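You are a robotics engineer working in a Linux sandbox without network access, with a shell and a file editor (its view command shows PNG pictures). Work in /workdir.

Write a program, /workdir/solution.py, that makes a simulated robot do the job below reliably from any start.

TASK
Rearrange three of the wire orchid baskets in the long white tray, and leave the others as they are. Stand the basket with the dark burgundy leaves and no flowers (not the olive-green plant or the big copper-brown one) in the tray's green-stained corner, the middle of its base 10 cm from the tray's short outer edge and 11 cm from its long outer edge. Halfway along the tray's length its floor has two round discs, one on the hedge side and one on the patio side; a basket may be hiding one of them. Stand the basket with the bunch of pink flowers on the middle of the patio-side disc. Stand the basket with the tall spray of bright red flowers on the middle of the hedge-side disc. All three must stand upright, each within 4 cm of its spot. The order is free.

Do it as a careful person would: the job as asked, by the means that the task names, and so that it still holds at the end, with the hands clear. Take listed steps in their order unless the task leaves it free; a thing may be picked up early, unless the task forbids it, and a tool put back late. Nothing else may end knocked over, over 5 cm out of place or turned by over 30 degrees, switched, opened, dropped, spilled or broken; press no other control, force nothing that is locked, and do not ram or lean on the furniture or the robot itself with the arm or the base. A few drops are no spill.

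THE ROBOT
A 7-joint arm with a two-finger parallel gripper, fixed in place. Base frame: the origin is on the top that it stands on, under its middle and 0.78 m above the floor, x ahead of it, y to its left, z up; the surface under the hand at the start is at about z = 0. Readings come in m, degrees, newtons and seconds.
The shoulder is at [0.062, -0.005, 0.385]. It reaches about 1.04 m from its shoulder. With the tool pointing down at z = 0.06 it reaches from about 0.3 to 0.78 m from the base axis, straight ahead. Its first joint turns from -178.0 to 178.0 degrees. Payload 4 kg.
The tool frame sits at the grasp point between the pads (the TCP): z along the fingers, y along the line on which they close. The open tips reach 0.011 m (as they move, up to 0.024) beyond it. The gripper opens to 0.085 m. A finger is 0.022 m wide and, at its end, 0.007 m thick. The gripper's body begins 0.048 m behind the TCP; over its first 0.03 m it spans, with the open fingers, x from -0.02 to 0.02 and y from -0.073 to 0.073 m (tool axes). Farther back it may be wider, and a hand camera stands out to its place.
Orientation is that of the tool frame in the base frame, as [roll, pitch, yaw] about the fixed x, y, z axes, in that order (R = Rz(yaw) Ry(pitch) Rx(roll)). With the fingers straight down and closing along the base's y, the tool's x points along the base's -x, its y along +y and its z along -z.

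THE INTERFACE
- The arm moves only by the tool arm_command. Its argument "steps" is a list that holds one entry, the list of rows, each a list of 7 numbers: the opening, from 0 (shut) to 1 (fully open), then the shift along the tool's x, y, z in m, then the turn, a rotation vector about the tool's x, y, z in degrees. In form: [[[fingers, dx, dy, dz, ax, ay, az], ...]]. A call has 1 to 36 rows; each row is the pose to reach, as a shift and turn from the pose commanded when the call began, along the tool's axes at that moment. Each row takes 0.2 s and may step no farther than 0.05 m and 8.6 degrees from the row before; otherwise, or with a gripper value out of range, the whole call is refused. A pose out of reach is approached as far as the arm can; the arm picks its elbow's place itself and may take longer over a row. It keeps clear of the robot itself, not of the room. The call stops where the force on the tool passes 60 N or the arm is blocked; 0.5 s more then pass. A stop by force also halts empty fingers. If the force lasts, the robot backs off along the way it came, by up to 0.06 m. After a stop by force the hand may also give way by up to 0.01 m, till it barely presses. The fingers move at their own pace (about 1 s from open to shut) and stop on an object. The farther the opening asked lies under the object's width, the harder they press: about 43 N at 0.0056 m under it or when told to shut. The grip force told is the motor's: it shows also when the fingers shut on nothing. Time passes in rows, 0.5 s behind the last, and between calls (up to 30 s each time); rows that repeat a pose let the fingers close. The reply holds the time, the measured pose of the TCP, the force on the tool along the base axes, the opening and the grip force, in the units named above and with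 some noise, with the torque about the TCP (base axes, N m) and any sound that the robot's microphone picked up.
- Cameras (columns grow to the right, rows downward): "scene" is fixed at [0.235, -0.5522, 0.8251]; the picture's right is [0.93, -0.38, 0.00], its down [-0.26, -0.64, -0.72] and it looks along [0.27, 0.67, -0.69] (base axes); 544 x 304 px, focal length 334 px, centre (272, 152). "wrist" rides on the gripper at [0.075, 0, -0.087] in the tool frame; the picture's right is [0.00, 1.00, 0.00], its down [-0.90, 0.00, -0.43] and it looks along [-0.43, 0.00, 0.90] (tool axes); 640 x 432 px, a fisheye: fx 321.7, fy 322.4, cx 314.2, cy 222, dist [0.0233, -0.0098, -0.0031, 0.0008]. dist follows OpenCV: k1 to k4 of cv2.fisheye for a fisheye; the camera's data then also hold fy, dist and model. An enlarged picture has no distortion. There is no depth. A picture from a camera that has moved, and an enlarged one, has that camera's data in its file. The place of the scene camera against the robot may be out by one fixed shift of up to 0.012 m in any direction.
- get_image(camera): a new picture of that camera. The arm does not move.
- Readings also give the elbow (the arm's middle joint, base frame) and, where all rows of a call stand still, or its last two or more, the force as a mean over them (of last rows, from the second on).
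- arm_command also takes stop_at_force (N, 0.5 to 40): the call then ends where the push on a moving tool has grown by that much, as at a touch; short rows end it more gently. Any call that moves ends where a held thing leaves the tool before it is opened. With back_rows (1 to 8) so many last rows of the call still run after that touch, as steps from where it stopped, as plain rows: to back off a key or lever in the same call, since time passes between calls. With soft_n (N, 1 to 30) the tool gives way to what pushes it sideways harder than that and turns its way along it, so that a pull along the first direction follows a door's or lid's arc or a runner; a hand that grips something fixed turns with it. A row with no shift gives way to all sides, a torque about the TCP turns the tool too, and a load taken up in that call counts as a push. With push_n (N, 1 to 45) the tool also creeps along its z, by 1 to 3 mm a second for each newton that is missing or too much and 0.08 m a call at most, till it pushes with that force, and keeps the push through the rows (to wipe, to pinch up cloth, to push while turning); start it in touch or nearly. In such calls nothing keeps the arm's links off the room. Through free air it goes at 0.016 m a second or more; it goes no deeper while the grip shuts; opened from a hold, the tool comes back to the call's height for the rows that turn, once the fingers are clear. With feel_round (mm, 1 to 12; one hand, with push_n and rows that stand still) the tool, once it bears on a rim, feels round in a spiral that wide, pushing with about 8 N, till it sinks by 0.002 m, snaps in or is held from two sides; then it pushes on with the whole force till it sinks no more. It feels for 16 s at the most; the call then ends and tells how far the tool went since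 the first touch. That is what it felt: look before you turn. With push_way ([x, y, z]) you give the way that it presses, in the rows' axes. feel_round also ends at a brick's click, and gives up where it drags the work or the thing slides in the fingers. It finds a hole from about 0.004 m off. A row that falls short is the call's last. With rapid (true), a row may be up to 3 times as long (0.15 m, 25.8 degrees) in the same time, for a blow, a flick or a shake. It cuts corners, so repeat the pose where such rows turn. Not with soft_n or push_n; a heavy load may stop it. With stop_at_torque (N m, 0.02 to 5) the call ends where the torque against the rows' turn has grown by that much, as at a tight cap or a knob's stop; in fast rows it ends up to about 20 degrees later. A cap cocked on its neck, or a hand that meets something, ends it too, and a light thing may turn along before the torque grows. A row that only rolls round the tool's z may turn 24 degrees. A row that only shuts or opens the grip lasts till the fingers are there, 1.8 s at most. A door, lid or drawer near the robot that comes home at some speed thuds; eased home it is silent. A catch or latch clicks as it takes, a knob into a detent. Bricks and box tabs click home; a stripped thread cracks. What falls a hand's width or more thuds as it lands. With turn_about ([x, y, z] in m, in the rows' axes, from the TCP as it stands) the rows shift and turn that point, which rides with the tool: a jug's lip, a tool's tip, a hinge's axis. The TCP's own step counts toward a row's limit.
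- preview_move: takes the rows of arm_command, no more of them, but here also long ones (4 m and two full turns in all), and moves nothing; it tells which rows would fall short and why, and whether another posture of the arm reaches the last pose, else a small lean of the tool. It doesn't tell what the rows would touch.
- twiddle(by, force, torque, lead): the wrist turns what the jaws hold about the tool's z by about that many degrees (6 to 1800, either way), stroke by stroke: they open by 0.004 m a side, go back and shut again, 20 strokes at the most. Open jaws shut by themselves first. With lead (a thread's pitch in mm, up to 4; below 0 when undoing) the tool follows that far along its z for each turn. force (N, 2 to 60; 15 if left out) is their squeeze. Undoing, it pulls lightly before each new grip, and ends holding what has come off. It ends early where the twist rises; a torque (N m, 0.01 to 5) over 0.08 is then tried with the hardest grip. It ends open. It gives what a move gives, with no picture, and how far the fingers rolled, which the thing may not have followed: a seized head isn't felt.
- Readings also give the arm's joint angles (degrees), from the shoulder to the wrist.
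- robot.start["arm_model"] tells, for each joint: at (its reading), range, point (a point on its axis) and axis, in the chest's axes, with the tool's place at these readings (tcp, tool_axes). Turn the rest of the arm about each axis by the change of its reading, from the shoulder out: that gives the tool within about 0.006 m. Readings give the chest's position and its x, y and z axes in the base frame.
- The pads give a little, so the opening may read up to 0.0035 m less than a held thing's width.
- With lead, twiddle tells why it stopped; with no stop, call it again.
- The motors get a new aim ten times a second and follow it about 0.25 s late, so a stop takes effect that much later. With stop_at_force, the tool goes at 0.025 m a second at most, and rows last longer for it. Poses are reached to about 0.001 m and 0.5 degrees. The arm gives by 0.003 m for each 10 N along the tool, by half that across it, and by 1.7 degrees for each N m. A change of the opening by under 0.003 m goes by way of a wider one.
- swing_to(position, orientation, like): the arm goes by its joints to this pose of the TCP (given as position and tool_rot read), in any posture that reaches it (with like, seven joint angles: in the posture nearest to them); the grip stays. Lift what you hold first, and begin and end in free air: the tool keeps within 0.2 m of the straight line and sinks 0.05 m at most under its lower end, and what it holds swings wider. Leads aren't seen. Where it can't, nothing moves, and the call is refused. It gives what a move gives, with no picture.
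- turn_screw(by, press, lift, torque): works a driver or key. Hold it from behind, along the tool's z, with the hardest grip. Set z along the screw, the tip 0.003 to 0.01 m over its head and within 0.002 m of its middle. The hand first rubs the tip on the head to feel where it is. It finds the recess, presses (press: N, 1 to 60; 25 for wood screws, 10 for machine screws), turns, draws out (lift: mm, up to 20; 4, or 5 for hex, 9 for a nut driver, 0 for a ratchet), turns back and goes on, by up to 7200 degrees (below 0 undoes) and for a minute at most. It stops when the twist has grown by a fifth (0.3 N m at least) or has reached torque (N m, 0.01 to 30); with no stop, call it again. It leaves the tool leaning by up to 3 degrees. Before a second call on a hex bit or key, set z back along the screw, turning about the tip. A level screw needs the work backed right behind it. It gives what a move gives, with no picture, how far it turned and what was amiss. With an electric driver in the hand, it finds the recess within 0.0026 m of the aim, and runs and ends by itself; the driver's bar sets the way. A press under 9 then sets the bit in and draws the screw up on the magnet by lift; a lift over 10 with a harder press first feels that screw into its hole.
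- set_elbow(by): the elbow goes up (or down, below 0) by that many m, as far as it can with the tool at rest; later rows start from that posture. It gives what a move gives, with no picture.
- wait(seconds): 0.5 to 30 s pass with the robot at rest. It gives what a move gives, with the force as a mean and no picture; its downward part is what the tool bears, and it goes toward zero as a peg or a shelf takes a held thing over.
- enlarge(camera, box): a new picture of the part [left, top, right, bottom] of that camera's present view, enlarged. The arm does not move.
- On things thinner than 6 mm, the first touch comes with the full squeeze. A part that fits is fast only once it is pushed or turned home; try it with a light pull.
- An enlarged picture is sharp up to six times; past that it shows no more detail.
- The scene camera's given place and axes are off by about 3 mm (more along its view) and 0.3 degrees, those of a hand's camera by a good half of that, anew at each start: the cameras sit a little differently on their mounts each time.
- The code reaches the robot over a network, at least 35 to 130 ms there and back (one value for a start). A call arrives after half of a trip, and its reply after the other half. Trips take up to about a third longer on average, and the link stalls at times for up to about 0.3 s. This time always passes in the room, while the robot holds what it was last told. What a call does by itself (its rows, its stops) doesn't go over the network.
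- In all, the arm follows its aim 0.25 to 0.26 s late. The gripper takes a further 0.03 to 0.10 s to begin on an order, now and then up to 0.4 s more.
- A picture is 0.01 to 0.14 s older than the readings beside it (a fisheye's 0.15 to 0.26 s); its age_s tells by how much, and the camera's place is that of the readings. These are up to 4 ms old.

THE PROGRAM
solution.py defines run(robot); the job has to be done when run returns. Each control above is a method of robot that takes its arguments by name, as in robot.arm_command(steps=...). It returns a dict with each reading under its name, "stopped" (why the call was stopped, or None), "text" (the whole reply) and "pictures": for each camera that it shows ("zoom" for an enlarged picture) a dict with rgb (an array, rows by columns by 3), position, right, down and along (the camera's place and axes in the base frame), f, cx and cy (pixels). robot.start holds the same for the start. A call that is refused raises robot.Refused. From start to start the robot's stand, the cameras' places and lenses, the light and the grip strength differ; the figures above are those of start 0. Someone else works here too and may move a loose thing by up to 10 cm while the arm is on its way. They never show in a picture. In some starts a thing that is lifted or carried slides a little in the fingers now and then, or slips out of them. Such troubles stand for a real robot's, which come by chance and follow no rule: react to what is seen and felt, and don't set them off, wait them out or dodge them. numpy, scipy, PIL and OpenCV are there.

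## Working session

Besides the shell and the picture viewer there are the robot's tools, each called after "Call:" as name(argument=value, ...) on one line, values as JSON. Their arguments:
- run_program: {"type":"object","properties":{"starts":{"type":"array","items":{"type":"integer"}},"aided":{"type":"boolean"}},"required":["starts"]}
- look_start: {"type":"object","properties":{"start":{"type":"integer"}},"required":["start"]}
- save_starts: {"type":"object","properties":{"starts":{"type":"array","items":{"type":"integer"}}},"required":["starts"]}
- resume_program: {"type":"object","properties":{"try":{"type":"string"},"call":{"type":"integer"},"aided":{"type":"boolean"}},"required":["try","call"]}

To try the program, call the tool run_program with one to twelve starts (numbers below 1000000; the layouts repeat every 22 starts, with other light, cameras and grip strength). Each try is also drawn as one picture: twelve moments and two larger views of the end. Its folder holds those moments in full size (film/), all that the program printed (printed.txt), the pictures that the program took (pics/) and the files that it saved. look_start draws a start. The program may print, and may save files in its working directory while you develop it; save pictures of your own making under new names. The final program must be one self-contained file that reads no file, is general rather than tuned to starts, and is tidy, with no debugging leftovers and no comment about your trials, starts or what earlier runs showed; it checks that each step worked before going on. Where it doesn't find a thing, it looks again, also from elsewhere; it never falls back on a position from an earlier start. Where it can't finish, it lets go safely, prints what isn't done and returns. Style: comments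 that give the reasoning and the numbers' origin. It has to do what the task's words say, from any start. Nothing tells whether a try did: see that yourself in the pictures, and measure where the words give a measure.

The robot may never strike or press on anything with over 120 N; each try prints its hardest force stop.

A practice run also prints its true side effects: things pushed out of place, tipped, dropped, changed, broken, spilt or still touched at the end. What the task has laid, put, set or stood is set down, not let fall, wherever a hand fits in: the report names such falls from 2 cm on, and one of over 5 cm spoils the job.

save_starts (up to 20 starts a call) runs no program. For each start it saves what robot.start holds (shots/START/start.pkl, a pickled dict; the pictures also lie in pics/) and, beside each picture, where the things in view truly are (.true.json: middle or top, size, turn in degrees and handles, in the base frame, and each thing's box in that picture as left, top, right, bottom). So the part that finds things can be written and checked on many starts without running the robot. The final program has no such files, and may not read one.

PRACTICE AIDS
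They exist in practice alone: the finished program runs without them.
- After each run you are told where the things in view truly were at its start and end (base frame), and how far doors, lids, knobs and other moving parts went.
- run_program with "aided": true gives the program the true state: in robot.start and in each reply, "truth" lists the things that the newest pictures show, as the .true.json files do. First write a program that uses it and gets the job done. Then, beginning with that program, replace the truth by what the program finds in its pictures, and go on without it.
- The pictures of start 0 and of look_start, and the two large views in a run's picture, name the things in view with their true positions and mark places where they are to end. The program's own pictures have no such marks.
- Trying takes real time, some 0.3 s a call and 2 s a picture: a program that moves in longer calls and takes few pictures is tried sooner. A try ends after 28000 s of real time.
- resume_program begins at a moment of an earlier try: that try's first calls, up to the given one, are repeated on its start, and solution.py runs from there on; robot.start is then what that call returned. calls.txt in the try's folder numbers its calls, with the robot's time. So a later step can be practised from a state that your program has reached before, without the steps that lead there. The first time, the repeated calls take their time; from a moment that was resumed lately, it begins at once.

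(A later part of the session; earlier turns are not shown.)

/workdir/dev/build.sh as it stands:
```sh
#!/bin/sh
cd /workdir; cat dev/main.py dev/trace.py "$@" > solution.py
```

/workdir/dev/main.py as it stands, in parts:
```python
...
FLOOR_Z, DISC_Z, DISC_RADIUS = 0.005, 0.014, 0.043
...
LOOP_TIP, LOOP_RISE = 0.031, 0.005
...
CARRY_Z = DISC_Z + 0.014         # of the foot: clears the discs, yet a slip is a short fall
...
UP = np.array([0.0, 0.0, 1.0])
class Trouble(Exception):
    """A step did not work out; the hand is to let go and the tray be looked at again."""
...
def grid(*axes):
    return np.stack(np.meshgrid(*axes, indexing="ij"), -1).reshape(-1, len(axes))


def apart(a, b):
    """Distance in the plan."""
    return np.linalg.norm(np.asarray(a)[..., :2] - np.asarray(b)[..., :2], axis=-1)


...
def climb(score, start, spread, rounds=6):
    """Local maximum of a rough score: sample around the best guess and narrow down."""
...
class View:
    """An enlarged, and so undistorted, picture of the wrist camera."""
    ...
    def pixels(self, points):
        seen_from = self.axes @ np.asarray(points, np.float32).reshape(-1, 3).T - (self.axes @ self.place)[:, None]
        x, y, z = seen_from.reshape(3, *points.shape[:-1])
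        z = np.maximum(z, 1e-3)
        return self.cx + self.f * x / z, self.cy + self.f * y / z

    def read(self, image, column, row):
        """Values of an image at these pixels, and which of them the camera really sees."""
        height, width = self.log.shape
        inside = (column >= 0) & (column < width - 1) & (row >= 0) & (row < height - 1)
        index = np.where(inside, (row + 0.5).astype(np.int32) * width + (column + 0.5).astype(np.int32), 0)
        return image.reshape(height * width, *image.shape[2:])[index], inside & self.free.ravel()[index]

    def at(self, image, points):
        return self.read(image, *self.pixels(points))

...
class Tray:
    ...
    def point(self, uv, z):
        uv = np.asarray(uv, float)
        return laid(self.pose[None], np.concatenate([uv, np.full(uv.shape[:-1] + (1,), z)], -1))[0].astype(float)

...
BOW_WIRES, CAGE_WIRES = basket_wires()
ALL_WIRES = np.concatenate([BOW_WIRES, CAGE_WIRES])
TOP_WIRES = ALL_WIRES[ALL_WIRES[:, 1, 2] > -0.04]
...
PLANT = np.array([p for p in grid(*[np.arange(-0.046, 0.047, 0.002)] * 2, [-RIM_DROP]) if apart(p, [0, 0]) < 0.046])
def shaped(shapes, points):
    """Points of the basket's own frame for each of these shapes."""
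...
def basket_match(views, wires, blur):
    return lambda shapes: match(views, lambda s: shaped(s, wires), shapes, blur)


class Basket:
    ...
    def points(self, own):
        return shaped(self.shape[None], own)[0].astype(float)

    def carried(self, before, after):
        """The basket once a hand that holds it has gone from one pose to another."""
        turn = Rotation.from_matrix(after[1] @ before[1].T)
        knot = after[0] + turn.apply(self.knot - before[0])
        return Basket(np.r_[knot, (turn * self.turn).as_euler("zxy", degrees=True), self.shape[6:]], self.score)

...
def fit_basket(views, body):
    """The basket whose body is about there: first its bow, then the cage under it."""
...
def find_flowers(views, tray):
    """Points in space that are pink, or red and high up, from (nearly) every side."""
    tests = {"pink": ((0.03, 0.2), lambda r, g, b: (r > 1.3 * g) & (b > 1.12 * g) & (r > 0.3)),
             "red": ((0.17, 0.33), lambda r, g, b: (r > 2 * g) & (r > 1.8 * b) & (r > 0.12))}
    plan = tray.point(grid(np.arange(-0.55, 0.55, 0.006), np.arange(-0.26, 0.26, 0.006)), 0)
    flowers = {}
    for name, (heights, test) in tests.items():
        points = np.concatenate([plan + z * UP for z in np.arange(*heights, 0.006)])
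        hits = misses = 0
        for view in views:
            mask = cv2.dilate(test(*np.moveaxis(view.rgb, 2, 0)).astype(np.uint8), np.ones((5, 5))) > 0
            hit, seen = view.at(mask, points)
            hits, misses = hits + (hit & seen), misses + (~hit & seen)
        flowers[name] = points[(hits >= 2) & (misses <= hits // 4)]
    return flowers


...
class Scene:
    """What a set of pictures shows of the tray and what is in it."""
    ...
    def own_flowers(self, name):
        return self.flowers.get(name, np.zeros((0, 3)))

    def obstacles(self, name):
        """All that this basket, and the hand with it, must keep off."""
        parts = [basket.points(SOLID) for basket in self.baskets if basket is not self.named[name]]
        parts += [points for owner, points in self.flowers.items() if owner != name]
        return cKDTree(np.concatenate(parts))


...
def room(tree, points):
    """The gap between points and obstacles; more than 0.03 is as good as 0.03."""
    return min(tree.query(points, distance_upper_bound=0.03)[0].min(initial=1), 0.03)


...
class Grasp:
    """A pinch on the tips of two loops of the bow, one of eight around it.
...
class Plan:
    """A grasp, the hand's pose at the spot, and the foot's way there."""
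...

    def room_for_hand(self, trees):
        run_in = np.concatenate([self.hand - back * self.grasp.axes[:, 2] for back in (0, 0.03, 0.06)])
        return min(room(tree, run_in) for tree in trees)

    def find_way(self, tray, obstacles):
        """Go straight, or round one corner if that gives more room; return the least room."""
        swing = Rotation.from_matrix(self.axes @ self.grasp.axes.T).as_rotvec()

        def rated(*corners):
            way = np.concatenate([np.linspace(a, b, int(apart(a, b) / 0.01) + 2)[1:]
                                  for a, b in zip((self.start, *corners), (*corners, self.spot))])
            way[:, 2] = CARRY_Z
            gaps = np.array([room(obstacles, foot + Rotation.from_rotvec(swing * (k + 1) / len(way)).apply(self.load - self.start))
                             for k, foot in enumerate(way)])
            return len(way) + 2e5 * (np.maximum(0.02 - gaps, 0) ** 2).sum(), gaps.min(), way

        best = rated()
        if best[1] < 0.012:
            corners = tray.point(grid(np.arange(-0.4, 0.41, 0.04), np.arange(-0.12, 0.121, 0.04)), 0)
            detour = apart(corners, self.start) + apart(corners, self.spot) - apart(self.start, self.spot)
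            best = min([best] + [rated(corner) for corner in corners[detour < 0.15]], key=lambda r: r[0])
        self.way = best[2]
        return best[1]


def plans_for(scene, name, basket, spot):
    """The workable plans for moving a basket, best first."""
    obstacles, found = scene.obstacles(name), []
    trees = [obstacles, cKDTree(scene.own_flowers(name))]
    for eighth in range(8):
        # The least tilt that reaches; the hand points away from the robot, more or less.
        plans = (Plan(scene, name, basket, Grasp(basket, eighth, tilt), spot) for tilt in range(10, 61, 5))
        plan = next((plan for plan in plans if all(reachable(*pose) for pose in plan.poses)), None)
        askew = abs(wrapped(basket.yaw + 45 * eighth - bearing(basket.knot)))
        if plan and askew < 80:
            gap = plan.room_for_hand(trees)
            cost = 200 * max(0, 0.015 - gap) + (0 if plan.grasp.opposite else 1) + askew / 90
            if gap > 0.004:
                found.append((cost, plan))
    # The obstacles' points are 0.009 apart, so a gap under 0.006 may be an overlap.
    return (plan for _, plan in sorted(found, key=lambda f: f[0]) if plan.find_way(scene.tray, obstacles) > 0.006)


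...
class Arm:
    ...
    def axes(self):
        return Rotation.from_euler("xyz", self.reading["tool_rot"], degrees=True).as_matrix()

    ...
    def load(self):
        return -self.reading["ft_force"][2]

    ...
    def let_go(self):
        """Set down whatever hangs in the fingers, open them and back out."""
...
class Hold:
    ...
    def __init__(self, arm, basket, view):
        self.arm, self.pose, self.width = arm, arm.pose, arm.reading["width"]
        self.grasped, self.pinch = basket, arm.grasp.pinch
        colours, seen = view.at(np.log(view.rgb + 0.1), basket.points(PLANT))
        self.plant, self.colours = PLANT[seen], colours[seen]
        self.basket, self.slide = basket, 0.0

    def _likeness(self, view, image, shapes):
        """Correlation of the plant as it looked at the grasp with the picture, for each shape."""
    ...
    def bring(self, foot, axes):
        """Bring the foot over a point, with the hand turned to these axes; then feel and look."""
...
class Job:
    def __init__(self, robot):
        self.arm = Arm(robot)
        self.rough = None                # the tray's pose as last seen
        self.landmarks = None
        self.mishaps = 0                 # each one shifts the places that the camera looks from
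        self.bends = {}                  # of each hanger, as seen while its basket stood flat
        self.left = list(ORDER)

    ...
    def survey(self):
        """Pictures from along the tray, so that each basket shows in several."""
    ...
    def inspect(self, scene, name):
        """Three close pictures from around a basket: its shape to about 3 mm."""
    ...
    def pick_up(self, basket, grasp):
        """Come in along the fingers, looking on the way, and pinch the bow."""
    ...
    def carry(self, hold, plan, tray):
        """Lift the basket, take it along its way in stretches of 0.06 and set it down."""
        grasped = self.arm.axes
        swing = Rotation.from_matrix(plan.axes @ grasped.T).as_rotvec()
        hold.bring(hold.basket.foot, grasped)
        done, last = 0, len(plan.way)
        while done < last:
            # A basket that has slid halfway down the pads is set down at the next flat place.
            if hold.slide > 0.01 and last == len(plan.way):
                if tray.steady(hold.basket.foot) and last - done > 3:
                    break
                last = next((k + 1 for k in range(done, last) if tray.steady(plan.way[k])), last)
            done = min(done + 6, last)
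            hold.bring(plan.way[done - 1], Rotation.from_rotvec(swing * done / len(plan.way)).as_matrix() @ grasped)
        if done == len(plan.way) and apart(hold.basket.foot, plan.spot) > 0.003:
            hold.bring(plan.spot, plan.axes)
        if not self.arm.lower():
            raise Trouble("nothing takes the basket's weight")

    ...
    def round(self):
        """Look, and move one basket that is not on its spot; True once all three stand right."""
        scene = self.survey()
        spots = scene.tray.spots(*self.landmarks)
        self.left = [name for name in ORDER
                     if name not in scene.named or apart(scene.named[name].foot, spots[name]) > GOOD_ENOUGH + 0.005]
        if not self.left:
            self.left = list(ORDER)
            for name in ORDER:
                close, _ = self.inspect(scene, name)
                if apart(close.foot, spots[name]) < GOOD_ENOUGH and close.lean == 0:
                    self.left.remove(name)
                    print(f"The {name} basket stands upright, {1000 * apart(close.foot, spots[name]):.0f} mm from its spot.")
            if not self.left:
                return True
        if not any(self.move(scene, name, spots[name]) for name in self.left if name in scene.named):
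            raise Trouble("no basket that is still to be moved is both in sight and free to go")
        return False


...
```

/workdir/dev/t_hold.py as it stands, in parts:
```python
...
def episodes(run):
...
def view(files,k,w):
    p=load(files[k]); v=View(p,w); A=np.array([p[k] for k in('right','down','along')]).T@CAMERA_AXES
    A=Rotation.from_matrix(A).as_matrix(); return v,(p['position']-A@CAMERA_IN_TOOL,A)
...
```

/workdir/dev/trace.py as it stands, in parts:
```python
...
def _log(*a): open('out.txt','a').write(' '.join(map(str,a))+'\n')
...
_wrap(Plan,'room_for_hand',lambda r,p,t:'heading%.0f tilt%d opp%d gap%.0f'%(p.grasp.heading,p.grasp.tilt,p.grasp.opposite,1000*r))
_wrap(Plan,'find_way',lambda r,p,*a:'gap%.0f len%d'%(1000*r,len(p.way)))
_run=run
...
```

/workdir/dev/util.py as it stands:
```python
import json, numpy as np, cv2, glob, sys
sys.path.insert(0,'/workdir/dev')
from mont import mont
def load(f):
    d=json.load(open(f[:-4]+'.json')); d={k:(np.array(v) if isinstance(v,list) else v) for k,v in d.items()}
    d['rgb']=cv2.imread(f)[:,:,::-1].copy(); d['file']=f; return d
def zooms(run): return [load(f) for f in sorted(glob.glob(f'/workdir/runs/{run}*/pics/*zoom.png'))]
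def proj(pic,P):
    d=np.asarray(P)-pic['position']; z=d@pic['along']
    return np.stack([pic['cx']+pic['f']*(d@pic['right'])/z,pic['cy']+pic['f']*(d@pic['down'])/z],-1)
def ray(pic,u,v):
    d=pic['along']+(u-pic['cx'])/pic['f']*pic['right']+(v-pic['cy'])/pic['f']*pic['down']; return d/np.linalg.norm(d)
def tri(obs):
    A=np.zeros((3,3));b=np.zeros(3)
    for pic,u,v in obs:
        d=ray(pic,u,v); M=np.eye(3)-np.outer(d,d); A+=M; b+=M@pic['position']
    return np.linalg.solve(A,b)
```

```bash
cd /workdir; for s in 17 19 20; do echo == $s; awk '/^inspect red/{c++} c==1' runs/018_start$s/out.txt | grep -v "^fit_b\|^room" | sed -n 1,27p | grep -v "preview" | cut -c1-150 | sed -n '9,23p'; done; cat > dev/stats.py <<'EOF'
import sys,re,glob,collections
S=collections.defaultdict(list)
for pat in sys.argv[1:]:
  for f in glob.glob(f'/workdir/runs/{pat}*/out.txt'):
    run=f.split('/')[-2]
    for l in open(f):
        k=l.split(' ')[0]
        if k in('survey','inspect','confirm','watch'):
            S[k].append((float(re.search(r' s(-?\d\.\d+)',l)[1]),run))
        if k=='survey':
            if ' n5 ' not in l or any(n not in l for n in('red(','pink(','burgundy(','olive(','copper(')): print(run,l[:170])
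            m=re.search(r"'pink': (\d+), 'red': (\d+)",l); S['pink'].append((int(m[1]),run)); S['red'].append((int(m[2]),run))
        if k=='watch': S['-slide'].append((-int(re.search(r'slide(\d+)',l)[1]),run))
        if k=='find_way': S['waygap'].append((int(re.search(r'gap(\d+)',l)[1]),run))
        if k=='TROUBLE' and ' carry ' not in l and ' pick_up ' not in l or k=='TROUBLE' and 'weight' in l: print(run,l.strip())
for k,v in S.items(): v.sort(); print(k,len(v),'min',v[:3],'median',v[len(v)//2][0])
EOF
python dev/stats.py 017 018
```

```text
== 17
  #122 arm_ t188.9 p(827,7,222) F[-0.2, 0.3, 0.6] w0.0455 gf20.7 q(-24,69,-41,44,8,56,62) 
pick_up heading53 tilt35 opp0 w46.0 [0.6s]
  #123 arm_ t190.2 p(828,7,249) F[0.8, 0.7, -4.5] w0.0455 gf20.5 q(-23,67,-41,42,8,60,61) 
watch slide4 foot(824,43) K(841,25,247) yaw54 lean1.0 low23 bend23 tip31.1 s0.67 | true red  dK(-0,2,-5) dyaw1 tilt4 low25 c(823,36) [1.3s]
  #125 arm_ t193.3 p(780,-23,254) F[-1.1, 0.0, -3.1] w0.0455 gf21.1 q(-31,62,-43,56,6,54,63) 
watch slide6 foot(776,15) K(794,-6,250) yaw54 lean1.3 low26 bend23 tip31.1 s0.65 | true red  dK(1,1,-7) dyaw1 tilt4 low31 c(775,5) [1.5s]
  #127 arm_ t196.5 p(734,-50,257) F[-0.6, -0.1, -3.3] w0.0455 gf20.7 q(-38,58,-45,67,5,50,66) 
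watch slide5 foot(729,-12) K(746,-33,255) yaw54 lean1.3 low30 bend23 tip31.1 s0.61 | true red  dK(0,1,-6) dyaw1 tilt4 low34 c(728,-22) [1.5s]
  #129 arm_ t199.1 p(718,-60,256) F[0.5, -0.5, -3.2] w0.0455 gf20.9 q(-41,56,-45,70,5,49,66) 
watch slide8 foot(719,-22) K(731,-42,250) yaw52 lean0.4 low26 bend23 tip31.1 s0.59 | true red  dK(0,2,-8) dyaw-0 tilt4 low31 c(712,-33) [1.5s]
  #131 arm_ t201.5 p(714,-63,257) F[0.6, -0.3, -3.7] w0.0455 gf20.6 q(-42,56,-45,71,5,48,67) 
watch slide4 foot(710,-27) K(727,-45,256) yaw54 lean1.1 low31 bend23 tip31.1 s0.59 | true red  dK(-0,1,-4) dyaw1 tilt4 low33 c(708,-35) [1.6s]
  #133 arm_ t205.7 p(714,-62,236) F[-0.6, 0.5, -2.1] w0.0455 gf21.1 q(-42,58,-45,72,5,46,68) stopped in row 9: the force on the tool changed by as muc
  #134 arm_ t206.5 p(714,-62,236) F[-0.1, -0.1, 0.0] w0.0455 gf20.7 q(-42,58,-45,72,5,46,68) 
  #135 wait t208.1 p(714,-62,236) F[0.7, -1.4, -1.0] w0.0455 gf20.8 q(-42,58,-45,72,5,46,68) 
== 19
  #122 arm_ t190.2 p(861,41,226) F[-0.9, 0.0, 0.4] w0.0456 gf20.8 q(-23,72,-43,42,-0,51,68) 
pick_up heading53 tilt45 opp0 w45.8 [0.6s]
  #123 arm_ t192.0 p(862,40,251) F[0.1, -0.2, -3.7] w0.0456 gf21.0 q(-23,71,-43,40,-1,54,67) 
watch slide0 foot(854,65) K(877,55,252) yaw56 lean3.1 low26 bend24 tip31.0 s0.59 | true red  dK(1,-2,3) dyaw3 tilt7 low20 c(855,64) [1.6s]
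  #125 arm_ t195.7 p(821,23,251) F[-0.5, 1.2, -2.6] w0.0456 gf20.7 q(-30,66,-45,54,-1,47,69) 
watch slide10 foot(814,50) K(836,39,242) yaw56 lean2.8 low16 bend24 tip31.0 s0.57 | true red  dK(2,-1,-7) dyaw3 tilt7 low20 c(814,48) [1.6s]
  #127 arm_ t198.9 p(771,-7,263) F[0.0, -1.8, -3.8] w0.0456 gf20.8 q(-37,62,-47,66,-2,44,72) 
watch slide0 foot(763,17) K(786,8,264) yaw56 lean3.3 low38 bend24 tip31.0 s0.58 | true red  dK(1,-2,3) dyaw3 tilt7 low32 c(764,17) [1.6s]
  #129 arm_ t203.1 p(771,-7,242) F[0.1, -0.1, -3.2] w0.0456 gf20.7 q(-37,63,-47,67,-2,42,73) stopped in row 10: the force on the tool changed by as mu
  #130 arm_ t203.9 p(771,-7,242) F[0.4, 0.1, -2.1] w0.0456 gf21.1 q(-38,63,-47,67,-2,42,73) 
  #131 wait t205.5 p(771,-7,241) F[-0.3, 0.1, -1.9] w0.0456 gf20.8 q(-38,63,-47,67,-2,42,73) 
  #132 arm_ t206.5 p(771,-7,240) F[0.2, 0.4, -4.0] w0.0456 gf21.3 q(-37,63,-47,67,-2,42,73) stopped in row 3: the force on the tool changed by as much
  #133 arm_ t207.3 p(771,-7,240) F[-0.2, -0.3, -4.1] w0.0456 gf21.0 q(-38,64,-47,67,-2,42,73) 
  #134 wait t209.0 p(771,-7,240) F[0.9, -0.2, -2.4] w0.0456 gf21.1 q(-38,64,-47,67,-2,42,73) 
  #135 arm_ t210.0 p(771,-7,239) F[-0.6, 0.0, -2.5] w0.0456 gf21.0 q(-37,64,-47,67,-2,42,73) stopped in row 2: the force on the tool changed by as muc
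== 20
  #83 arm_ t135.0 p(865,45,219) F[-0.1, 0.5, -0.5] w0.0462 gf23.3 q(-23,74,-46,41,3,51,67) 
pick_up heading53 tilt45 opp0 w46.4 [0.6s]
  #84 arm_ t136.2 p(864,44,248) F[0.3, 0.9, -3.4] w0.0459 gf24.3 q(-23,72,-45,40,3,54,66) 
watch slide0 foot(860,77) K(875,59,251) yaw53 lean0.6 low27 bend23 tip31.4 s0.68 | true red  dK(1,1,-4) dyaw-0 tilt2 low29 c(857,73) [1.4s]
  #86 arm_ t139.4 p(818,18,249) F[0.4, 0.1, -3.0] w0.0454 gf24.9 q(-31,67,-47,55,2,47,68) 
watch slide1 foot(814,49) K(829,33,252) yaw53 lean1.0 low27 bend23 tip31.4 s0.66 | true red  dK(-0,2,-4) dyaw-0 tilt3 low31 c(811,45) [1.6s]
  #88 arm_ t142.6 p(768,-8,250) F[-0.1, -0.5, -3.9] w0.0454 gf25.1 q(-39,64,-50,67,3,43,69) 
watch slide0 foot(764,23) K(779,7,253) yaw53 lean0.8 low28 bend23 tip31.4 s0.66 | true red  dK(-0,2,-3) dyaw-0 tilt3 low31 c(762,19) [1.7s]
  #90 arm_ t145.5 p(751,-18,250) F[0.3, 0.3, -3.5] w0.0454 gf24.8 q(-42,63,-51,71,2,41,70) 
watch slide0 foot(747,12) K(761,-4,254) yaw53 lean1.1 low29 bend23 tip31.4 s0.65 | true red  dK(-1,1,-3) dyaw-0 tilt3 low30 c(744,8) [1.6s]
  #92 arm_ t149.5 p(751,-17,232) F[0.0, 0.2, -2.7] w0.0463 gf23.8 q(-42,64,-51,72,3,40,71) stopped in row 8: the force on the tool changed by as much 
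  #93 arm_ t150.2 p(751,-19,231) F[0.0, 0.0, -0.2] w0.0461 gf23.7 q(-42,64,-51,72,3,39,72) 
  #94 wait t151.8 p(751,-18,231) F[-0.1, 0.6, -1.1] w0.0466 gf22.5 q(-42,64,-51,72,3,39,72) 
carry  [6.5s]
  #95 wait t153.4 p(751,-18,231) F[0.0, -0.3, -1.5] w0.0466 gf23.0 q(-42,64,-51,72,3,39,72) 
017_start14 TROUBLE in bring the basket slipped out of the pinch
017_start14 survey tray(701,83) 45.2 s0.64 n6 red(864,76) copper(922,442) burgundy(348,-141) olive(885,214) pink(771,278) spots (348,-144) (633,127) (748,8){'pink': 548, 'red': 121} 
017_start14 TROUBLE in bring the basket does not hang freely
survey 38 min [(0.51, '018_start16'), (0.52, '017_start10'), (0.52, '018_start15')] median 0.58
pink 38 min [(434, '017_start14'), (471, '017_start3'), (477, '017_start3')] median 571
red 38 min [(88, '017_start14'), (102, '017_start3'), (109, '017_start3')] median 159
inspect 57 min [(0.46, '018_start20'), (0.47, '018_start16'), (0.48, '018_start16')] median 0.54
waygap 32 min [(4, '018_start20'), (4, '018_start20'), (4, '018_start20')] median 30
confirm 58 min [(0.48, '017_start3'), (0.5, '018_start18'), (0.51, '017_start14')] median 0.6
watch 154 min [(0.57, '018_start19'), (0.58, '018_start18'), (0.58, '018_start18')] median 0.77
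-slide 154 min [(-10, '018_start19'), (-8, '018_start17'), (-6, '018_start17')] median 0
```

```bash
cd /workdir; grep -v "^  #" runs/018_start20/out.txt | grep "^survey\|^inspect\|^room\|^find_way" | sed -n 7,24p | cut -c1-190; cat > dev/t_v.py <<'EOF'
from t_hold import *
ims=[]
for run in ('018_start17','018_start19'):
    L,files,eps=episodes('/workdir/runs/'+run)
    e=[e for e in eps if e['name']=='red'][0]
    for k in (e['ref'][0],e['watch'][0][0],e['watch'][2][0]): ims.append(cv2.resize(cv2.imread(files[k]),(440,440)))
cv2.imwrite('/workdir/dev/a.png',np.vstack([np.hstack(ims[:3]),np.hstack(ims[3:])]))
EOF
python dev/t_v.py
```

```text
survey tray(701,88) 45.1 s0.57 n5 red(866,81) burgundy(344,-140) copper(924,447) olive(886,221) pink(771,283) spots (347,-139) (634,131) (747,13){'pink': 655, 'red': 188} [6.4s]
inspect pink foot(772,282) K(767,274,224) yaw48 lean0.0 low0 bend9 tip30.4 s0.48 | true rose dK(-1,1,-4) dyaw0 tilt0 low4 c(771,279) [1.5s]
room_for_hand heading48 tilt20 opp0 gap30 [0.0s]
room_for_hand heading318 tilt50 opp0 gap30 [0.0s]
room_for_hand heading363 tilt20 opp1 gap30 [0.0s]
find_way gap4 len23 [2.1s]
find_way gap4 len23 [2.1s]
find_way gap4 len23 [2.0s]
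inspect red foot(864,79) K(876,60,223) yaw53 lean0.0 low-1 bend23 tip31.4 s0.59 | true red  dK(1,1,-5) dyaw0 tilt0 low4 c(860,76) [1.6s]
room_for_hand heading53 tilt45 opp0 gap30 [0.0s]
room_for_hand heading323 tilt35 opp0 gap1 [0.0s]
room_for_hand heading368 tilt30 opp1 gap2 [0.0s]
find_way gap30 len14 [0.0s]
survey tray(701,88) 45.1 s0.56 n5 burgundy(344,-139) copper(925,449) red(745,7) olive(887,220) pink(773,282) spots (348,-139) (634,131) (748,13){'pink': 641, 'red': 195} [6.7s]
inspect pink foot(773,283) K(768,275,225) yaw48 lean0.0 low1 bend10 tip30.0 s0.46 | true rose dK(-0,2,-3) dyaw0 tilt0 low4 c(771,279) [1.5s]
room_for_hand heading48 tilt20 opp0 gap30 [0.0s]
room_for_hand heading318 tilt50 opp0 gap30 [0.0s]
room_for_hand heading363 tilt20 opp1 gap30 [0.0s]
```

View /workdir/dev/a.png

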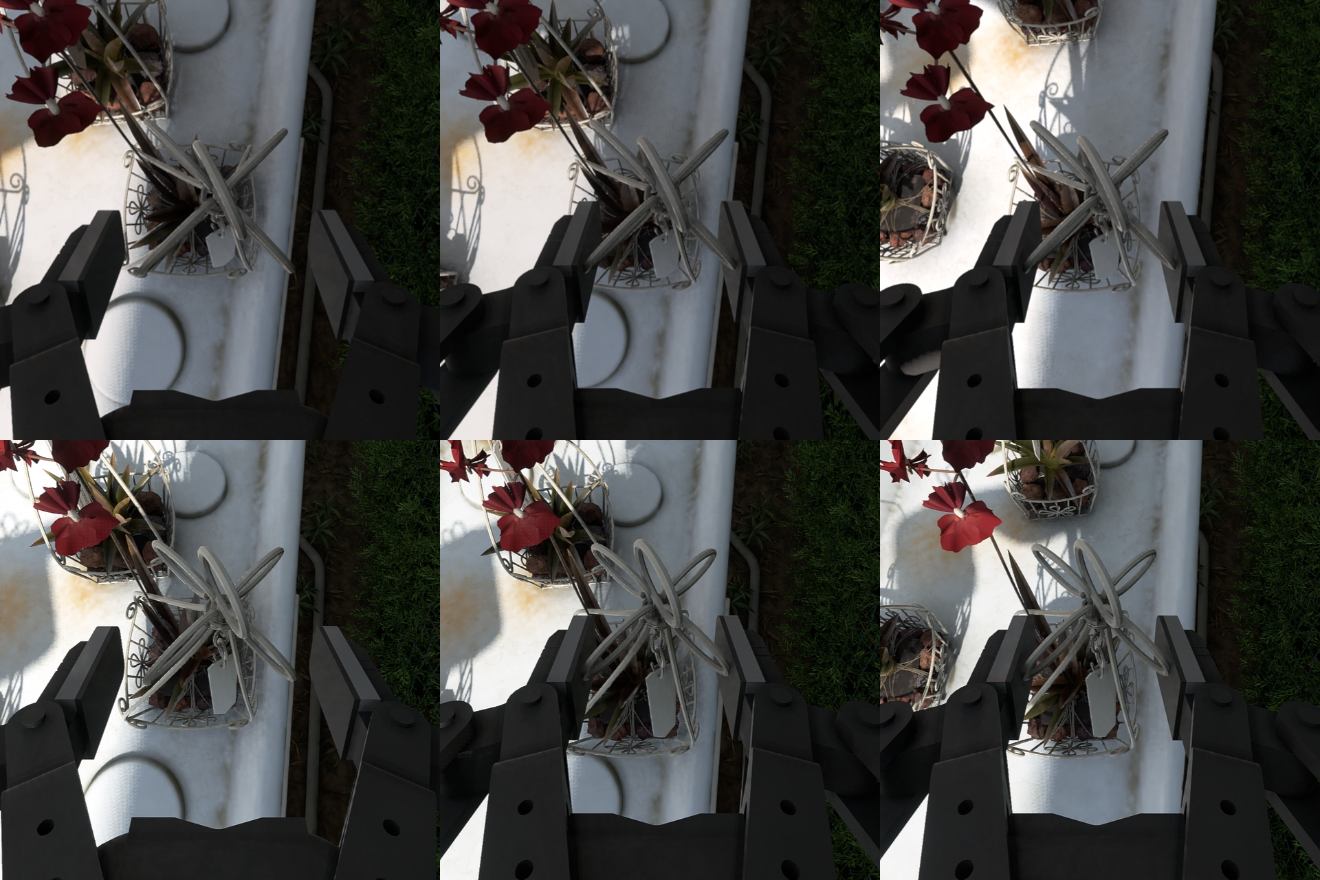

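```bash
cd /workdir; cat > dev/t_hold3.py <<'EOF'
from t_hold import *
import time
RIM=CAGE_WIRES[-24:]
res={}
part=int(sys.argv[1])
for run in sorted(glob.glob('/workdir/runs/01[678]_*'))[part::2]:
  L,files,eps=episodes(run)
  for e in eps:
    if e['name']!='red' and run[-2:] not in('14','19'): continue
    tr=lambda k:[t for n,t in L[k]['T'].items() if n.startswith(e['name'])][0]
    k=e['insp']; basket=fit_basket([view(files,j,0.085)[0] for j in(k-2,k-1,k)],np.array(tr(k)['centre']))
    v0,pose=view(files,*e['ref'][:2]); t=tr(e['ref'][0])
    whole,top=(basket_match([v0],w,0.0012) for w in(ALL_WIRES,TOP_WIRES))
    seen=Basket(*climb(lambda s:(whole(s)+top(s))/2,basket.shape,[0.002,0.002,0,2,0,0,0,0,0]))
    e0=seen.foot+0.13*UP-t['centre']; eK=seen.knot-t['handles'][0]
    ref0,ok=v0.at(np.log(v0.rgb+0.1),seen.points(PLANT))
    # plant points not behind the bow
    c,r=v0.pixels(seen.points(PLANT)); cb,rb=v0.pixels(seen.points(TOP_WIRES[:,0]))
    dist=cKDTree(np.c_[cb,rb]).query(np.c_[c,r])[0]/v0.f
    clear=ok&(dist>0.05)
    opp='opp1' in e['pick']
    for k,w in e['watch']:
        v,now=view(files,k,w); t=tr(k)
        exp=seen.carried(pose,now); A=now[1]; y=A[:,1]; fw=np.cross(UP,y)
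        pinch=exp.knot+LOOP_RISE*UP+(0 if opp else 1)*(-0.022)*np.sign(fw@A[:,0]+fw@A[:,2])*fw
        ways=np.array([y,fw,UP])
        def slipped(P):
            R=Rotation.from_rotvec(P[:,2:]@ways,degrees=True)
            knot=pinch+R.apply(exp.knot-pinch)-abs(P[:,:1])*UP+P[:,1:2]*y
            return np.c_[knot,(R*exp.turn).as_euler('zxy',degrees=True),np.tile(exp.shape[6:],(len(P),1))]
        img=np.log(v.rgb+0.1)
        def like(S,m):
            ref=ref0[m]; c,sn=v.at(img,shaped(S,PLANT[m])); n=np.maximum(sn.sum(1),1)[:,None,None]; sn=sn[...,None]
            c=(c-(c*sn).sum(1,keepdims=True)/n)*sn; r=(ref-(ref*sn).sum(1,keepdims=True)/n)*sn
            return (c*r).sum((1,2))/np.sqrt((c*c).sum((1,2))*(r*r).sum((1,2))+1e-6)
        bm=lambda W,b,S:basket_match([v],W,b)(S)
        V={'A':lambda S,b:bm(TOP_WIRES,b,S)+like(S,ok),
           'B':lambda S,b:bm(TOP_WIRES,b,S)+bm(CAGE_WIRES,b,S)+like(S,ok),
           'C':lambda S,b:bm(TOP_WIRES,b,S)+like(S,clear),
           'D':lambda S,b:bm(TOP_WIRES,b,S)+bm(CAGE_WIRES,b,S)+like(S,clear),
           'E':lambda S,b:bm(TOP_WIRES,b,S)+bm(RIM,b,S)+like(S,clear)}
        G=grid(np.arange(0,0.021,0.005),[0],np.arange(-12,13,1.5),np.arange(-9,10,1.5),[0]); SG=slipped(G)
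        for n,sc in V.items():
            P,s=climb(lambda P:sc(slipped(P),0.0012),G[np.argmax(sc(SG,0.002))],[0.003,0.001,1,1,1])
            b=Basket(slipped(P[None])[0],s); cen=b.foot+b.turn.apply(UP*0.13)
            res.setdefault(n,[]).append((run[-11:],e['name'],np.linalg.norm((cen-t['centre']-e0)[:2])*1000,(b.knot-t['handles'][0]-eK)[2]*1000,b.lean-t['tilt'],s,clear.mean()))
pickle.dump(res,open(f'/workdir/dev/h{part}.pkl','wb'))
EOF
cat > dev/t_way.py <<'EOF'
from t_hold import *
run='/workdir/runs/018_start20'
files=sorted(glob.glob(run+'/pics/*zoom.png')); L=pickle.load(open(run+'/log.pkl','rb'))
k=[i for i,f_ in enumerate(files) if load(f_)['position'][2]>0.6]; print(k)
k0=k[6]; V=[View(load(f_),0.085) for f_ in files[k0:k0+9]]
S=Scene(V[:6],np.array([0.701,0.085,45])); S.flowers=find_flowers(V,S.tray)
b=fit_basket(V[6:],S.named['pink'].foot); print({n:len(p) for n,p in S.flowers.items()})
for n,p in S.flowers.items(): print(n,p.min(0)*1000,p.max(0)*1000)
P=Plan(S,'pink',b,Grasp(b,7,20),np.array([0.634,0.131,0.014])); ob=S.obstacles('pink')
for a in np.linspace(0,1,11):
    foot=b.foot*(1-a)+P.spot*a; foot[2]=CARRY_Z; pts=P.load-b.foot+foot; d,i=ob.query(pts); j=d.argmin()
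    print('%.1f gap%.0f'%(a,d[j]*1000),'load',f(pts[j]-foot),'obst',f(ob.data[i[j]]))
EOF
python dev/t_way.py; (OMP_NUM_THREADS=1 python dev/t_hold3.py 0 & OMP_NUM_THREADS=1 python dev/t_hold3.py 1; wait); python - <<'EOF'
import pickle,numpy as np
A,B=[pickle.load(open(f'/workdir/dev/h{i}.pkl','rb')) for i in(0,1)]
for n in A:
    R=A[n]+B[n]
    for red in(True,False):
        X=np.array([r[2:] for r in R if (r[1]=='red')==red and abs(r[3])<14])
        print(n,'red' if red else 'oth',len(X),'xy mean %.1f max %.1f | z rms %.1f min %.1f max %.1f | lean rms %.1f max %.1f | s min %.2f clear %.2f'%(X[:,0].mean(),X[:,0].max(),np.sqrt((X[:,1]**2).mean()),X[:,1].min(),X[:,1].max(),np.sqrt((X[:,2]**2).mean()),abs(X[:,2]).max(),X[:,3].min(),X[:,4].min()))
EOF
```

```text
[0, 1, 2, 3, 4, 5, 19, 20, 21, 22, 23, 24, 37, 38, 39, 40, 41, 42, 53, 54, 55, 56, 57, 58]
{'pink': 488, 'red': 230}
pink [673.5 113.1  30. ] [928.2 303.7 198. ]
red [830.6 100.3 170. ] [932.5 159.7 308. ]
0.0 gap12 load (156,-165,168) obst (920,117,188)
0.1 gap9 load (148,-157,186) obst (911,117,212)
0.2 gap10 load (148,-157,186) obst (885,89,215)
0.3 gap2 load (148,-157,186) obst (879,82,215)
0.4 gap4 load (156,-165,168) obst (869,57,197)
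0.5 gap5 load (148,-157,186) obst (852,46,215)
0.6 gap18 load (148,-157,186) obst (852,46,215)
0.7 gap39 load (148,-157,186) obst (852,46,215)
0.8 gap59 load (148,-157,186) obst (852,46,215)
0.9 gap80 load (148,-157,186) obst (852,46,215)
1.0 gap100 load (148,-157,186) obst (852,46,215)
A red 52 xy mean 2.9 max 6.8 | z rms 2.0 min -7.3 max 2.1 | lean rms 1.9 max 4.3 | s min 1.10 clear 0.38
A oth 45 xy mean 0.8 max 3.0 | z rms 1.2 min -1.2 max 3.6 | lean rms 0.5 max 1.8 | s min 1.32 clear 0.61
B red 52 xy mean 5.4 max 35.7 | z rms 4.2 min -12.9 max 4.9 | lean rms 2.8 max 8.5 | s min 1.22 clear 0.38
B oth 45 xy mean 1.0 max 4.3 | z rms 1.3 min -0.5 max 3.8 | lean rms 0.7 max 2.1 | s min 1.70 clear 0.61
C red 52 xy mean 1.7 max 4.1 | z rms 1.5 min -2.9 max 3.2 | lean rms 1.1 max 3.0 | s min 1.19 clear 0.38
C oth 45 xy mean 0.8 max 2.5 | z rms 1.0 min -0.4 max 3.5 | lean rms 0.5 max 1.2 | s min 1.35 clear 0.61
D red 52 xy mean 1.7 max 31.5 | z rms 3.9 min -13.0 max 1.8 | lean rms 1.3 max 8.3 | s min 1.40 clear 0.38
D oth 45 xy mean 0.9 max 4.5 | z rms 1.3 min -0.6 max 3.6 | lean rms 0.6 max 1.9 | s min 1.64 clear 0.61
E red 47 xy mean 1.2 max 3.6 | z rms 5.0 min -13.4 max 2.3 | lean rms 0.8 max 2.3 | s min 1.45 clear 0.38
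E oth 45 xy mean 1.4 max 11.0 | z rms 2.1 min -5.6 max 3.9 | lean rms 1.5 max 6.3 | s min 1.39 clear 0.61
```

```bash
cd /workdir; python - <<'EOF'
s=open('dev/main.py').read()
def rep(a,b,n=1):
    global s
    assert s.count(a)==n,(a,s.count(a))
    s=s.replace(a,b)
rep('''        colours, seen = view.at(np.log(view.rgb + 0.1), basket.points(PLANT))
''','''        colours, seen = view.at(np.log(view.rgb + 0.1), basket.points(PLANT))
        # The bow hides part of the plant, and hardly moves in a swing: leave out 3 degrees around it.
        plant, bow = (np.column_stack(view.pixels(basket.points(own))) for own in (PLANT, TOP_WIRES[:, 0]))
        seen &= cKDTree(bow).query(plant)[0] > view.f * np.radians(3)
''')
rep('for k in range(done, last) if tray.steady','for k in range(done, last - 4) if tray.steady')
rep('''        flowers[name] = points[(hits >= 2) & (misses <= hits // 4)]
''','''        points = points[(hits >= 2) & (misses <= hits // 4)]
        # A bunch is at most 0.16 across; stray points are where unrelated rays happen to cross.
        flowers[name] = points[apart(points, np.median(points, 0)) < 0.1] if len(points) else points
''')
rep('''        """Go straight, or round one corner if that gives more room; return the least room."""''',
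    '''        """Go straight, or round one corner if that gives more room; tell whether the way is free."""''')
rep('''        self.way = best[2]
        return best[1]
''','''        self.way = best[2]
        # The obstacles' points are 0.009 apart, so a gap under 0.006 may be an overlap;
        # but a basket that already stands that near a neighbour may move away from it.
        return best[1] >= min(0.006, room(obstacles, self.load))
''')
rep('''def plans_for(scene, name, basket, spot):
    """The workable plans for moving a basket, best first."""
    obstacles, found = scene.obstacles(name), []
    trees = [obstacles, cKDTree(scene.own_flowers(name))]
''','''def plans_for(scene, name, basket, spot, may_brush):
    """The workable plans for moving a basket, best first; may_brush is for its own flowers."""
    obstacles, flowers, found = scene.obstacles(name), cKDTree(scene.own_flowers(name)), []
''')
rep('''            gap = plan.room_for_hand(trees)
            cost = 200 * max(0, 0.015 - gap) + (0 if plan.grasp.opposite else 1) + askew / 90
            if gap > 0.004:
                found.append((cost, plan))
    # The obstacles' points are 0.009 apart, so a gap under 0.006 may be an overlap.
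    return (plan for _, plan in sorted(found, key=lambda f: f[0]) if plan.find_way(scene.tray, obstacles) > 0.006)
''','''            to_others, to_flowers = plan.room_for_hand(obstacles), plan.room_for_hand(flowers)
            cost = 200 * max(0, 0.015 - min(to_others, to_flowers)) + (0 if plan.grasp.opposite else 1) + askew / 90
            if to_others > 0.004 and (to_flowers > 0.004 or may_brush):
                found.append((cost, plan))
    return (plan for _, plan in sorted(found, key=lambda f: f[0]) if plan.find_way(scene.tray, obstacles))
''')
rep('''    def room_for_hand(self, trees):
        run_in = np.concatenate([self.hand - back * self.grasp.axes[:, 2] for back in (0, 0.03, 0.06)])
        return min(room(tree, run_in) for tree in trees)
''','''    def room_for_hand(self, obstacles):
        return min(room(obstacles, self.hand - back * self.grasp.axes[:, 2]) for back in (0, 0.03, 0.06))
''')
rep('plans_for(scene, name, basket, spot):\n            if','plans_for(scene, name, basket, spot, may_brush=self.stuck >= 2):\n            if')
rep('''        self.bends = {} ''','''        self.stuck = 0                   # looks in a row that showed no way to go on
        self.bends = {} ''')
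rep('''            raise Trouble("no basket that is still to be moved is both in sight and free to go")
''','''            self.stuck += 1
            raise Trouble("no basket that is still to be moved is both in sight and free to go")
        self.stuck = 0
''')
open('dev/main.py','w').write(s)
t=open('dev/trace.py').read()
t=t.replace("'gap%.0f len%d'%(1000*r,len(p.way))","'free%d len%d'%(r,len(p.way))")
open('dev/trace.py','w').write(t)
t=open('dev/stats.py').read()
t=t.replace("        if k=='find_way': S['waygap'].append((int(re.search(r'gap(\\d+)',l)[1]),run))","        if k=='find_way' and 'free0' in l: print(run,l.strip())")
open('dev/stats.py','w').write(t)
EOF
cat > dev/stress.py <<'EOF'

# ---- stress: first put baskets at odd places with the robot itself, then do the job afresh
_run2=_run
def _stress(robot):
    job=Job(robot); s=job.survey(); k=int(round((s.tray.pose[0]-0.666)/0.035))
    cases={2:[('red',(0.165,-0.135),FLOOR_Z,0)],                       # far layout: red farther out
           1:[('burgundy',(-0.075,0.05),DISC_Z,25),('pink',(0.10,0.06),DISC_Z,35)],   # on a disc's edge
           0:[('burgundy',(-0.385,0.085),FLOOR_Z,0),('red',(0.04,-0.06),DISC_Z,-40)]}[k]
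    for name,uv,z,turn in cases:
        spot=s.tray.point(uv,z); basket,views=job.inspect(s,name); s.flowers=find_flowers(s.views+views,s.tray)
        plan=next(plans_for(s,name,basket,basket.foot*[1,1,0]+DISC_Z*UP if k==2 else spot,False))
        hold=job.pick_up(basket,plan.grasp); A=job.arm.axes
        try:
            hold.bring(basket.foot,A); n=int(apart(spot,basket.foot)/0.08)+1
            B=plan.axes if z==FLOOR_Z and k!=2 else Rotation.from_euler('z',turn,degrees=True).as_matrix()@A
            rv=Rotation.from_matrix(B@A.T).as_rotvec()
            for i in range(1,n+1): hold.bring(basket.foot+(spot-basket.foot)*i/n,Rotation.from_rotvec(rv*i/n).as_matrix()@A)
        except Trouble as e: _log('stress trouble',e)
        job.arm.let_go(); s=job.survey()
    _log('==== stress done'); robot.start=job.arm.reading
    _J=Job.__init__
    def init(self,r): _J(self,r); self.bends=dict(job.bends); self.landmarks=job.landmarks
    Job.__init__=init
    _run2(robot)
_run=_stress
EOF
dev/build.sh dev/stress.py; python -c "import solution"
```

```text
(no output)
```

Call:
run_program(starts=[3,17,19], aided=true)

```text
start 3: the program ran to its end; ended at 344 s after 218 calls; force stops 0; side effects: none; picture: runs/019_start3/film.png
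truly, at the start (base frame, m): burgundy orchid basket middle [0.668, 0.163, 0.143], turned -102.0 degrees; green tray corner top [0.385, -0.11, 0.005], turned -135.0 degrees; red velvet basket middle [0.896, 0.111, 0.134], turned -127.0 degrees; middle back tray disc top [0.783, 0.045, 0.014], turned -135.0 degrees; rose skirt basket middle [0.806, 0.314, 0.134], turned -132.0 degrees; middle front tray disc top [0.668, 0.163, 0.014], turned -135.0 degrees; long orchid leaf middle [0.332, -0.321, 0.253], turned to -0.0 degrees (shut -60.0, open 70.0); long orchid leaf middle [0.317, -0.323, 0.219], turned to -0.0 degrees (shut -60.0, open 70.0); long orchid leaf middle [0.335, -0.421, 0.291], turned to 0.0 degrees (shut -60.0, open 70.0); long orchid leaf middle [0.285, -0.327, 0.223], turned to 0.0 degrees (shut -60.0, open 70.0); long orchid leaf middle [0.253, -0.308, 0.269], turned to -0.0 degrees (shut -60.0, open 70.0); long orchid leaf middle [0.268, -0.391, 0.303], turned to -0.0 degrees (shut -60.0, open 70.0); long orchid leaf middle [0.298, -0.343, 0.187], turned to 0.0 degrees (shut -60.0, open 70.0); long orchid leaf middle [0.268, -0.339, 0.22], turned to 0.0 degrees (shut -60.0, open 70.0); long orchid leaf middle [0.297, -0.433, 0.276], turned to 0.1 degrees (shut -60.0, open 70.0); long orchid leaf middle [0.308, -0.417, 0.205], turned to 0.1 degrees (shut -60.0, open 70.0)
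truly, at the end (base frame, m): burgundy orchid basket middle [0.383, -0.106, 0.134], turned -137.0 degrees; red velvet basket middle [0.783, 0.048, 0.143], turned -129.0 degrees; middle back tray disc top [0.783, 0.045, 0.014], turned -135.0 degrees; rose skirt basket middle [0.669, 0.164, 0.143], turned -132.0 degrees; middle front tray disc top [0.668, 0.163, 0.014], turned -135.0 degrees; red velvet label middle [0.789, 0.019, 0.158], turned to -4.0 degrees (shut -35.0, open 50.0); rose skirt label middle [0.663, 0.141, 0.159], turned to -0.7 degrees (shut -35.0, open 50.0); dalmatian label middle [0.403, -0.086, 0.153], turned to -1.5 degrees (shut -35.0, open 50.0); red velvet orchid middle [0.784, 0.06, 0.158], turned -129.0 degrees; rose skirt orchid middle [0.659, 0.187, 0.085], turned -132.0 degrees; plant tray middle [0.736, 0.121, 0.028], turned -135.0 degrees; golden fan label middle [0.903, 0.252, 0.15], turned to -0.1 degrees (shut -35.0, open 50.0); burgundy orchid middle [0.378, -0.081, 0.094], turned -137.0 degrees
truly, parts that move: long orchid leaf turns from -60 (shut) to 70 (open) degrees: -0 at the start, -0 to -0 on the way, -0 at the end; long orchid leaf turns from -60 (shut) to 70 (open) degrees: -0 at the start, -0 to -0 on the way, -0 at the end; long orchid leaf turns from -60 (shut) to 70 (open) degrees: 0 at the start, 0 to 0 on the way, 0 at the end; long orchid leaf turns from -60 (shut) to 70 (open) degrees: 0 at the start, 0 to 0 on the way, 0 at the end; long orchid leaf turns from -60 (shut) to 70 (open) degrees: -0 at the start, -0 to -0 on the way, -0 at the end; long orchid leaf turns from -60 (shut) to 70 (open) degrees: -0 at the start, -0 to -0 on the way, -0 at the end; long orchid leaf turns from -60 (shut) to 70 (open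) degrees: 0 at the start, 0 to 0 on the way, 0 at the end; long orchid leaf turns from -60 (shut) to 70 (open) degrees: 0 at the start, 0 to 0 on the way, 0 at the end
The burgundy basket stands upright, 1 mm from its spot.
The pink basket stands upright, 4 mm from its spot.
The red basket stands upright, 5 mm from its spot.
All three baskets stand on their spots.

start 17: the program ran to its end; ended at 506 s after 334 calls; force stops 0; side effects: none; picture: runs/019_start17/film.png
truly, at the start (base frame, m): burgundy orchid basket middle [0.597, 0.093, 0.143], turned -102.0 degrees; green tray corner top [0.315, -0.18, 0.005], turned -135.0 degrees; red velvet basket middle [0.825, 0.041, 0.134], turned -127.0 degrees; middle back tray disc top [0.713, -0.025, 0.014], turned -135.0 degrees; rose skirt basket middle [0.735, 0.243, 0.134], turned -132.0 degrees; middle front tray disc top [0.597, 0.093, 0.014], turned -135.0 degrees; dalmatian label middle [0.603, 0.122, 0.163], turned to -0.1 degrees (shut -35.0, open 50.0); burgundy orchid middle [0.579, 0.111, 0.103], turned -102.0 degrees; rose skirt label middle [0.729, 0.22, 0.15], turned to -0.0 degrees (shut -35.0, open 50.0); plant tray middle [0.666, 0.05, 0.028], turned -135.0 degrees; red velvet label middle [0.83, 0.007, 0.15], turned to -0.1 degrees (shut -35.0, open 50.0); golden fan label middle [0.832, 0.181, 0.15], turned to -0.0 degrees (shut -35.0, open 50.0); rose skirt orchid middle [0.725, 0.267, 0.076], turned -132.0 degrees; lava stone middle [0.808, 0.171, 0.049], turned 2.0 degrees; red velvet orchid middle [0.826, 0.052, 0.149], turned -127.0 degrees; lava stone middle [0.83, 0.153, 0.049], turned 155.0 degrees
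truly, at the end (base frame, m): burgundy orchid basket middle [0.313, -0.179, 0.134], turned -136.0 degrees; green tray corner top [0.315, -0.18, 0.005], turned -135.0 degrees; red velvet basket middle [0.718, -0.027, 0.143], turned -155.0 degrees; middle back tray disc top [0.713, -0.025, 0.014], turned -135.0 degrees; rose skirt basket middle [0.599, 0.093, 0.143], turned -132.0 degrees; middle front tray disc top [0.597, 0.093, 0.014], turned -135.0 degrees; red velvet label middle [0.712, -0.056, 0.158], turned to -5.0 degrees (shut -35.0, open 50.0); rose skirt label middle [0.593, 0.07, 0.158], turned to -1.1 degrees (shut -35.0, open 50.0); dalmatian label middle [0.331, -0.16, 0.152], turned to -3.5 degrees (shut -35.0, open 50.0); red velvet orchid middle [0.724, -0.016, 0.158], turned -155.0 degrees; rose skirt orchid middle [0.589, 0.116, 0.085], turned -132.0 degrees; plant tray middle [0.666, 0.05, 0.028], turned -135.0 degrees; golden fan label middle [0.832, 0.181, 0.15], turned to -0.1 degrees (shut -35.0, open 50.0); burgundy orchid middle [0.307, -0.154, 0.094], turned -136.0 degrees
truly, parts that move: dalmatian label turns from -35 (shut) to 50 (open) degrees: -0.1 at the start, -3.5 to -0.1 on the way, -3.5 at the end; rose skirt label turns from -35 (shut) to 50 (open) degrees: -0 at the start, -1.1 to -0 on the way, -1.1 at the end; red velvet label turns from -35 (shut) to 50 (open) degrees: -0.1 at the start, -5 to -0.1 on the way, -5 at the end; golden fan label turns from -35 (shut) to 50 (open) degrees: -0 at the start, -0.1 to -0 on the way, -0.1 at the end; long orchid leaf turns from -60 (shut) to 70 (open) degrees: -0 at the start, -0 to -0 on the way, -0 at the end; long orchid leaf turns from -60 (shut) to 70 (open) degrees: -0 at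 the start, -0 to -0 on the way, -0 at the end; long orchid leaf turns from -60 (shut) to 70 (open) degrees: -0 at the start, -0 to -0 on the way, -0 at the end; long orchid leaf turns from -60 (shut) to 70 (open) degrees: 0 at the start, 0 to 0 on the way, 0 at the end
The pink basket stands upright, 2 mm from its spot.
The burgundy basket stands upright, 3 mm from its spot.
The pink basket stands upright, 3 mm from its spot.
The burgundy basket stands upright, 4 mm from its spot.
The pink basket stands upright, 0 mm from its spot.
The red basket stands upright, 4 mm from its spot.
All three baskets stand on their spots.

start 19: the program ran to its end; ended at 384 s after 253 calls; force stops 0; side effects: none; picture: runs/019_start19/film.png
truly, at the start (base frame, m): burgundy orchid basket middle [0.633, 0.128, 0.143], turned -102.0 degrees; green tray corner top [0.35, -0.145, 0.005], turned -135.0 degrees; red velvet basket middle [0.86, 0.076, 0.134], turned -127.0 degrees; middle back tray disc top [0.748, 0.01, 0.014], turned -135.0 degrees; rose skirt basket middle [0.771, 0.279, 0.134], turned -132.0 degrees; middle front tray disc top [0.633, 0.128, 0.014], turned -135.0 degrees; dalmatian label middle [0.638, 0.157, 0.163], turned to -0.1 degrees (shut -35.0, open 50.0); rose skirt label middle [0.765, 0.255, 0.15], turned to -0.0 degrees (shut -35.0, open 50.0); burgundy orchid middle [0.614, 0.146, 0.103], turned -102.0 degrees; rose skirt orchid middle [0.761, 0.302, 0.076], turned -132.0 degrees; golden fan label middle [0.868, 0.216, 0.15], turned to -0.0 degrees (shut -35.0, open 50.0); plant tray middle [0.701, 0.085, 0.028], turned -135.0 degrees
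truly, at the end (base frame, m): burgundy orchid basket middle [0.336, -0.142, 0.135], turned -44.0 degrees; green tray corner top [0.35, -0.145, 0.005], turned -135.0 degrees; red velvet basket middle [0.747, 0.027, 0.143], turned -118.0 degrees; middle back tray disc top [0.748, 0.01, 0.014], turned -135.0 degrees; rose skirt basket middle [0.642, 0.137, 0.143], turned -120.0 degrees; middle front tray disc top [0.633, 0.128, 0.014], turned -135.0 degrees; red velvet label middle [0.758, -0.004, 0.159], turned to -1.4 degrees (shut -35.0, open 50.0); rose skirt label middle [0.641, 0.117, 0.158], turned to -3.5 degrees (shut -35.0, open 50.0); red velvet orchid middle [0.746, 0.04, 0.158], turned -118.0 degrees; rose skirt orchid middle [0.627, 0.157, 0.085], turned -119.0 degrees; plant tray middle [0.701, 0.085, 0.028], turned -135.0 degrees; golden fan label middle [0.868, 0.216, 0.15], turned to -0.0 degrees (shut -35.0, open 50.0)
truly, parts that move: dalmatian label turns from -35 (shut) to 50 (open) degrees: -0.1 at the start, -4.2 to -0.1 on the way, -3.9 at the end; rose skirt label turns from -35 (shut) to 50 (open) degrees: -0 at the start, -3.5 to -0 on the way, -3.5 at the end; golden fan label turns from -35 (shut) to 50 (open) degrees: -0 at the start, -0 to -0 on the way, -0 at the end; long orchid leaf turns from -60 (shut) to 70 (open) degrees: -0 at the start, -0 to -0 on the way, -0 at the end; long orchid leaf turns from -60 (shut) to 70 (open) degrees: -0 at the start, -0 to -0 on the way, -0 at the end; long orchid leaf turns from -60 (shut) to 70 (open) degrees: -0 at the start, -0 to -0 on the way, -0 at the end; long orchid leaf turns from -60 (shut) to 70 (open) degrees: 0 at the start, 0 to 0 on the way, 0 at the end; long orchid leaf turns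 from -60 (shut) to 70 (open) degrees: 0 at the start, 0 to 0 on the way, 0 at the end
Looking again: the basket slipped out of the pinch.
The burgundy basket stands upright, 16 mm from its spot.
The pink basket stands upright, 15 mm from its spot.
The red basket stands upright, 20 mm from its spot.
All three baskets stand on their spots.
```

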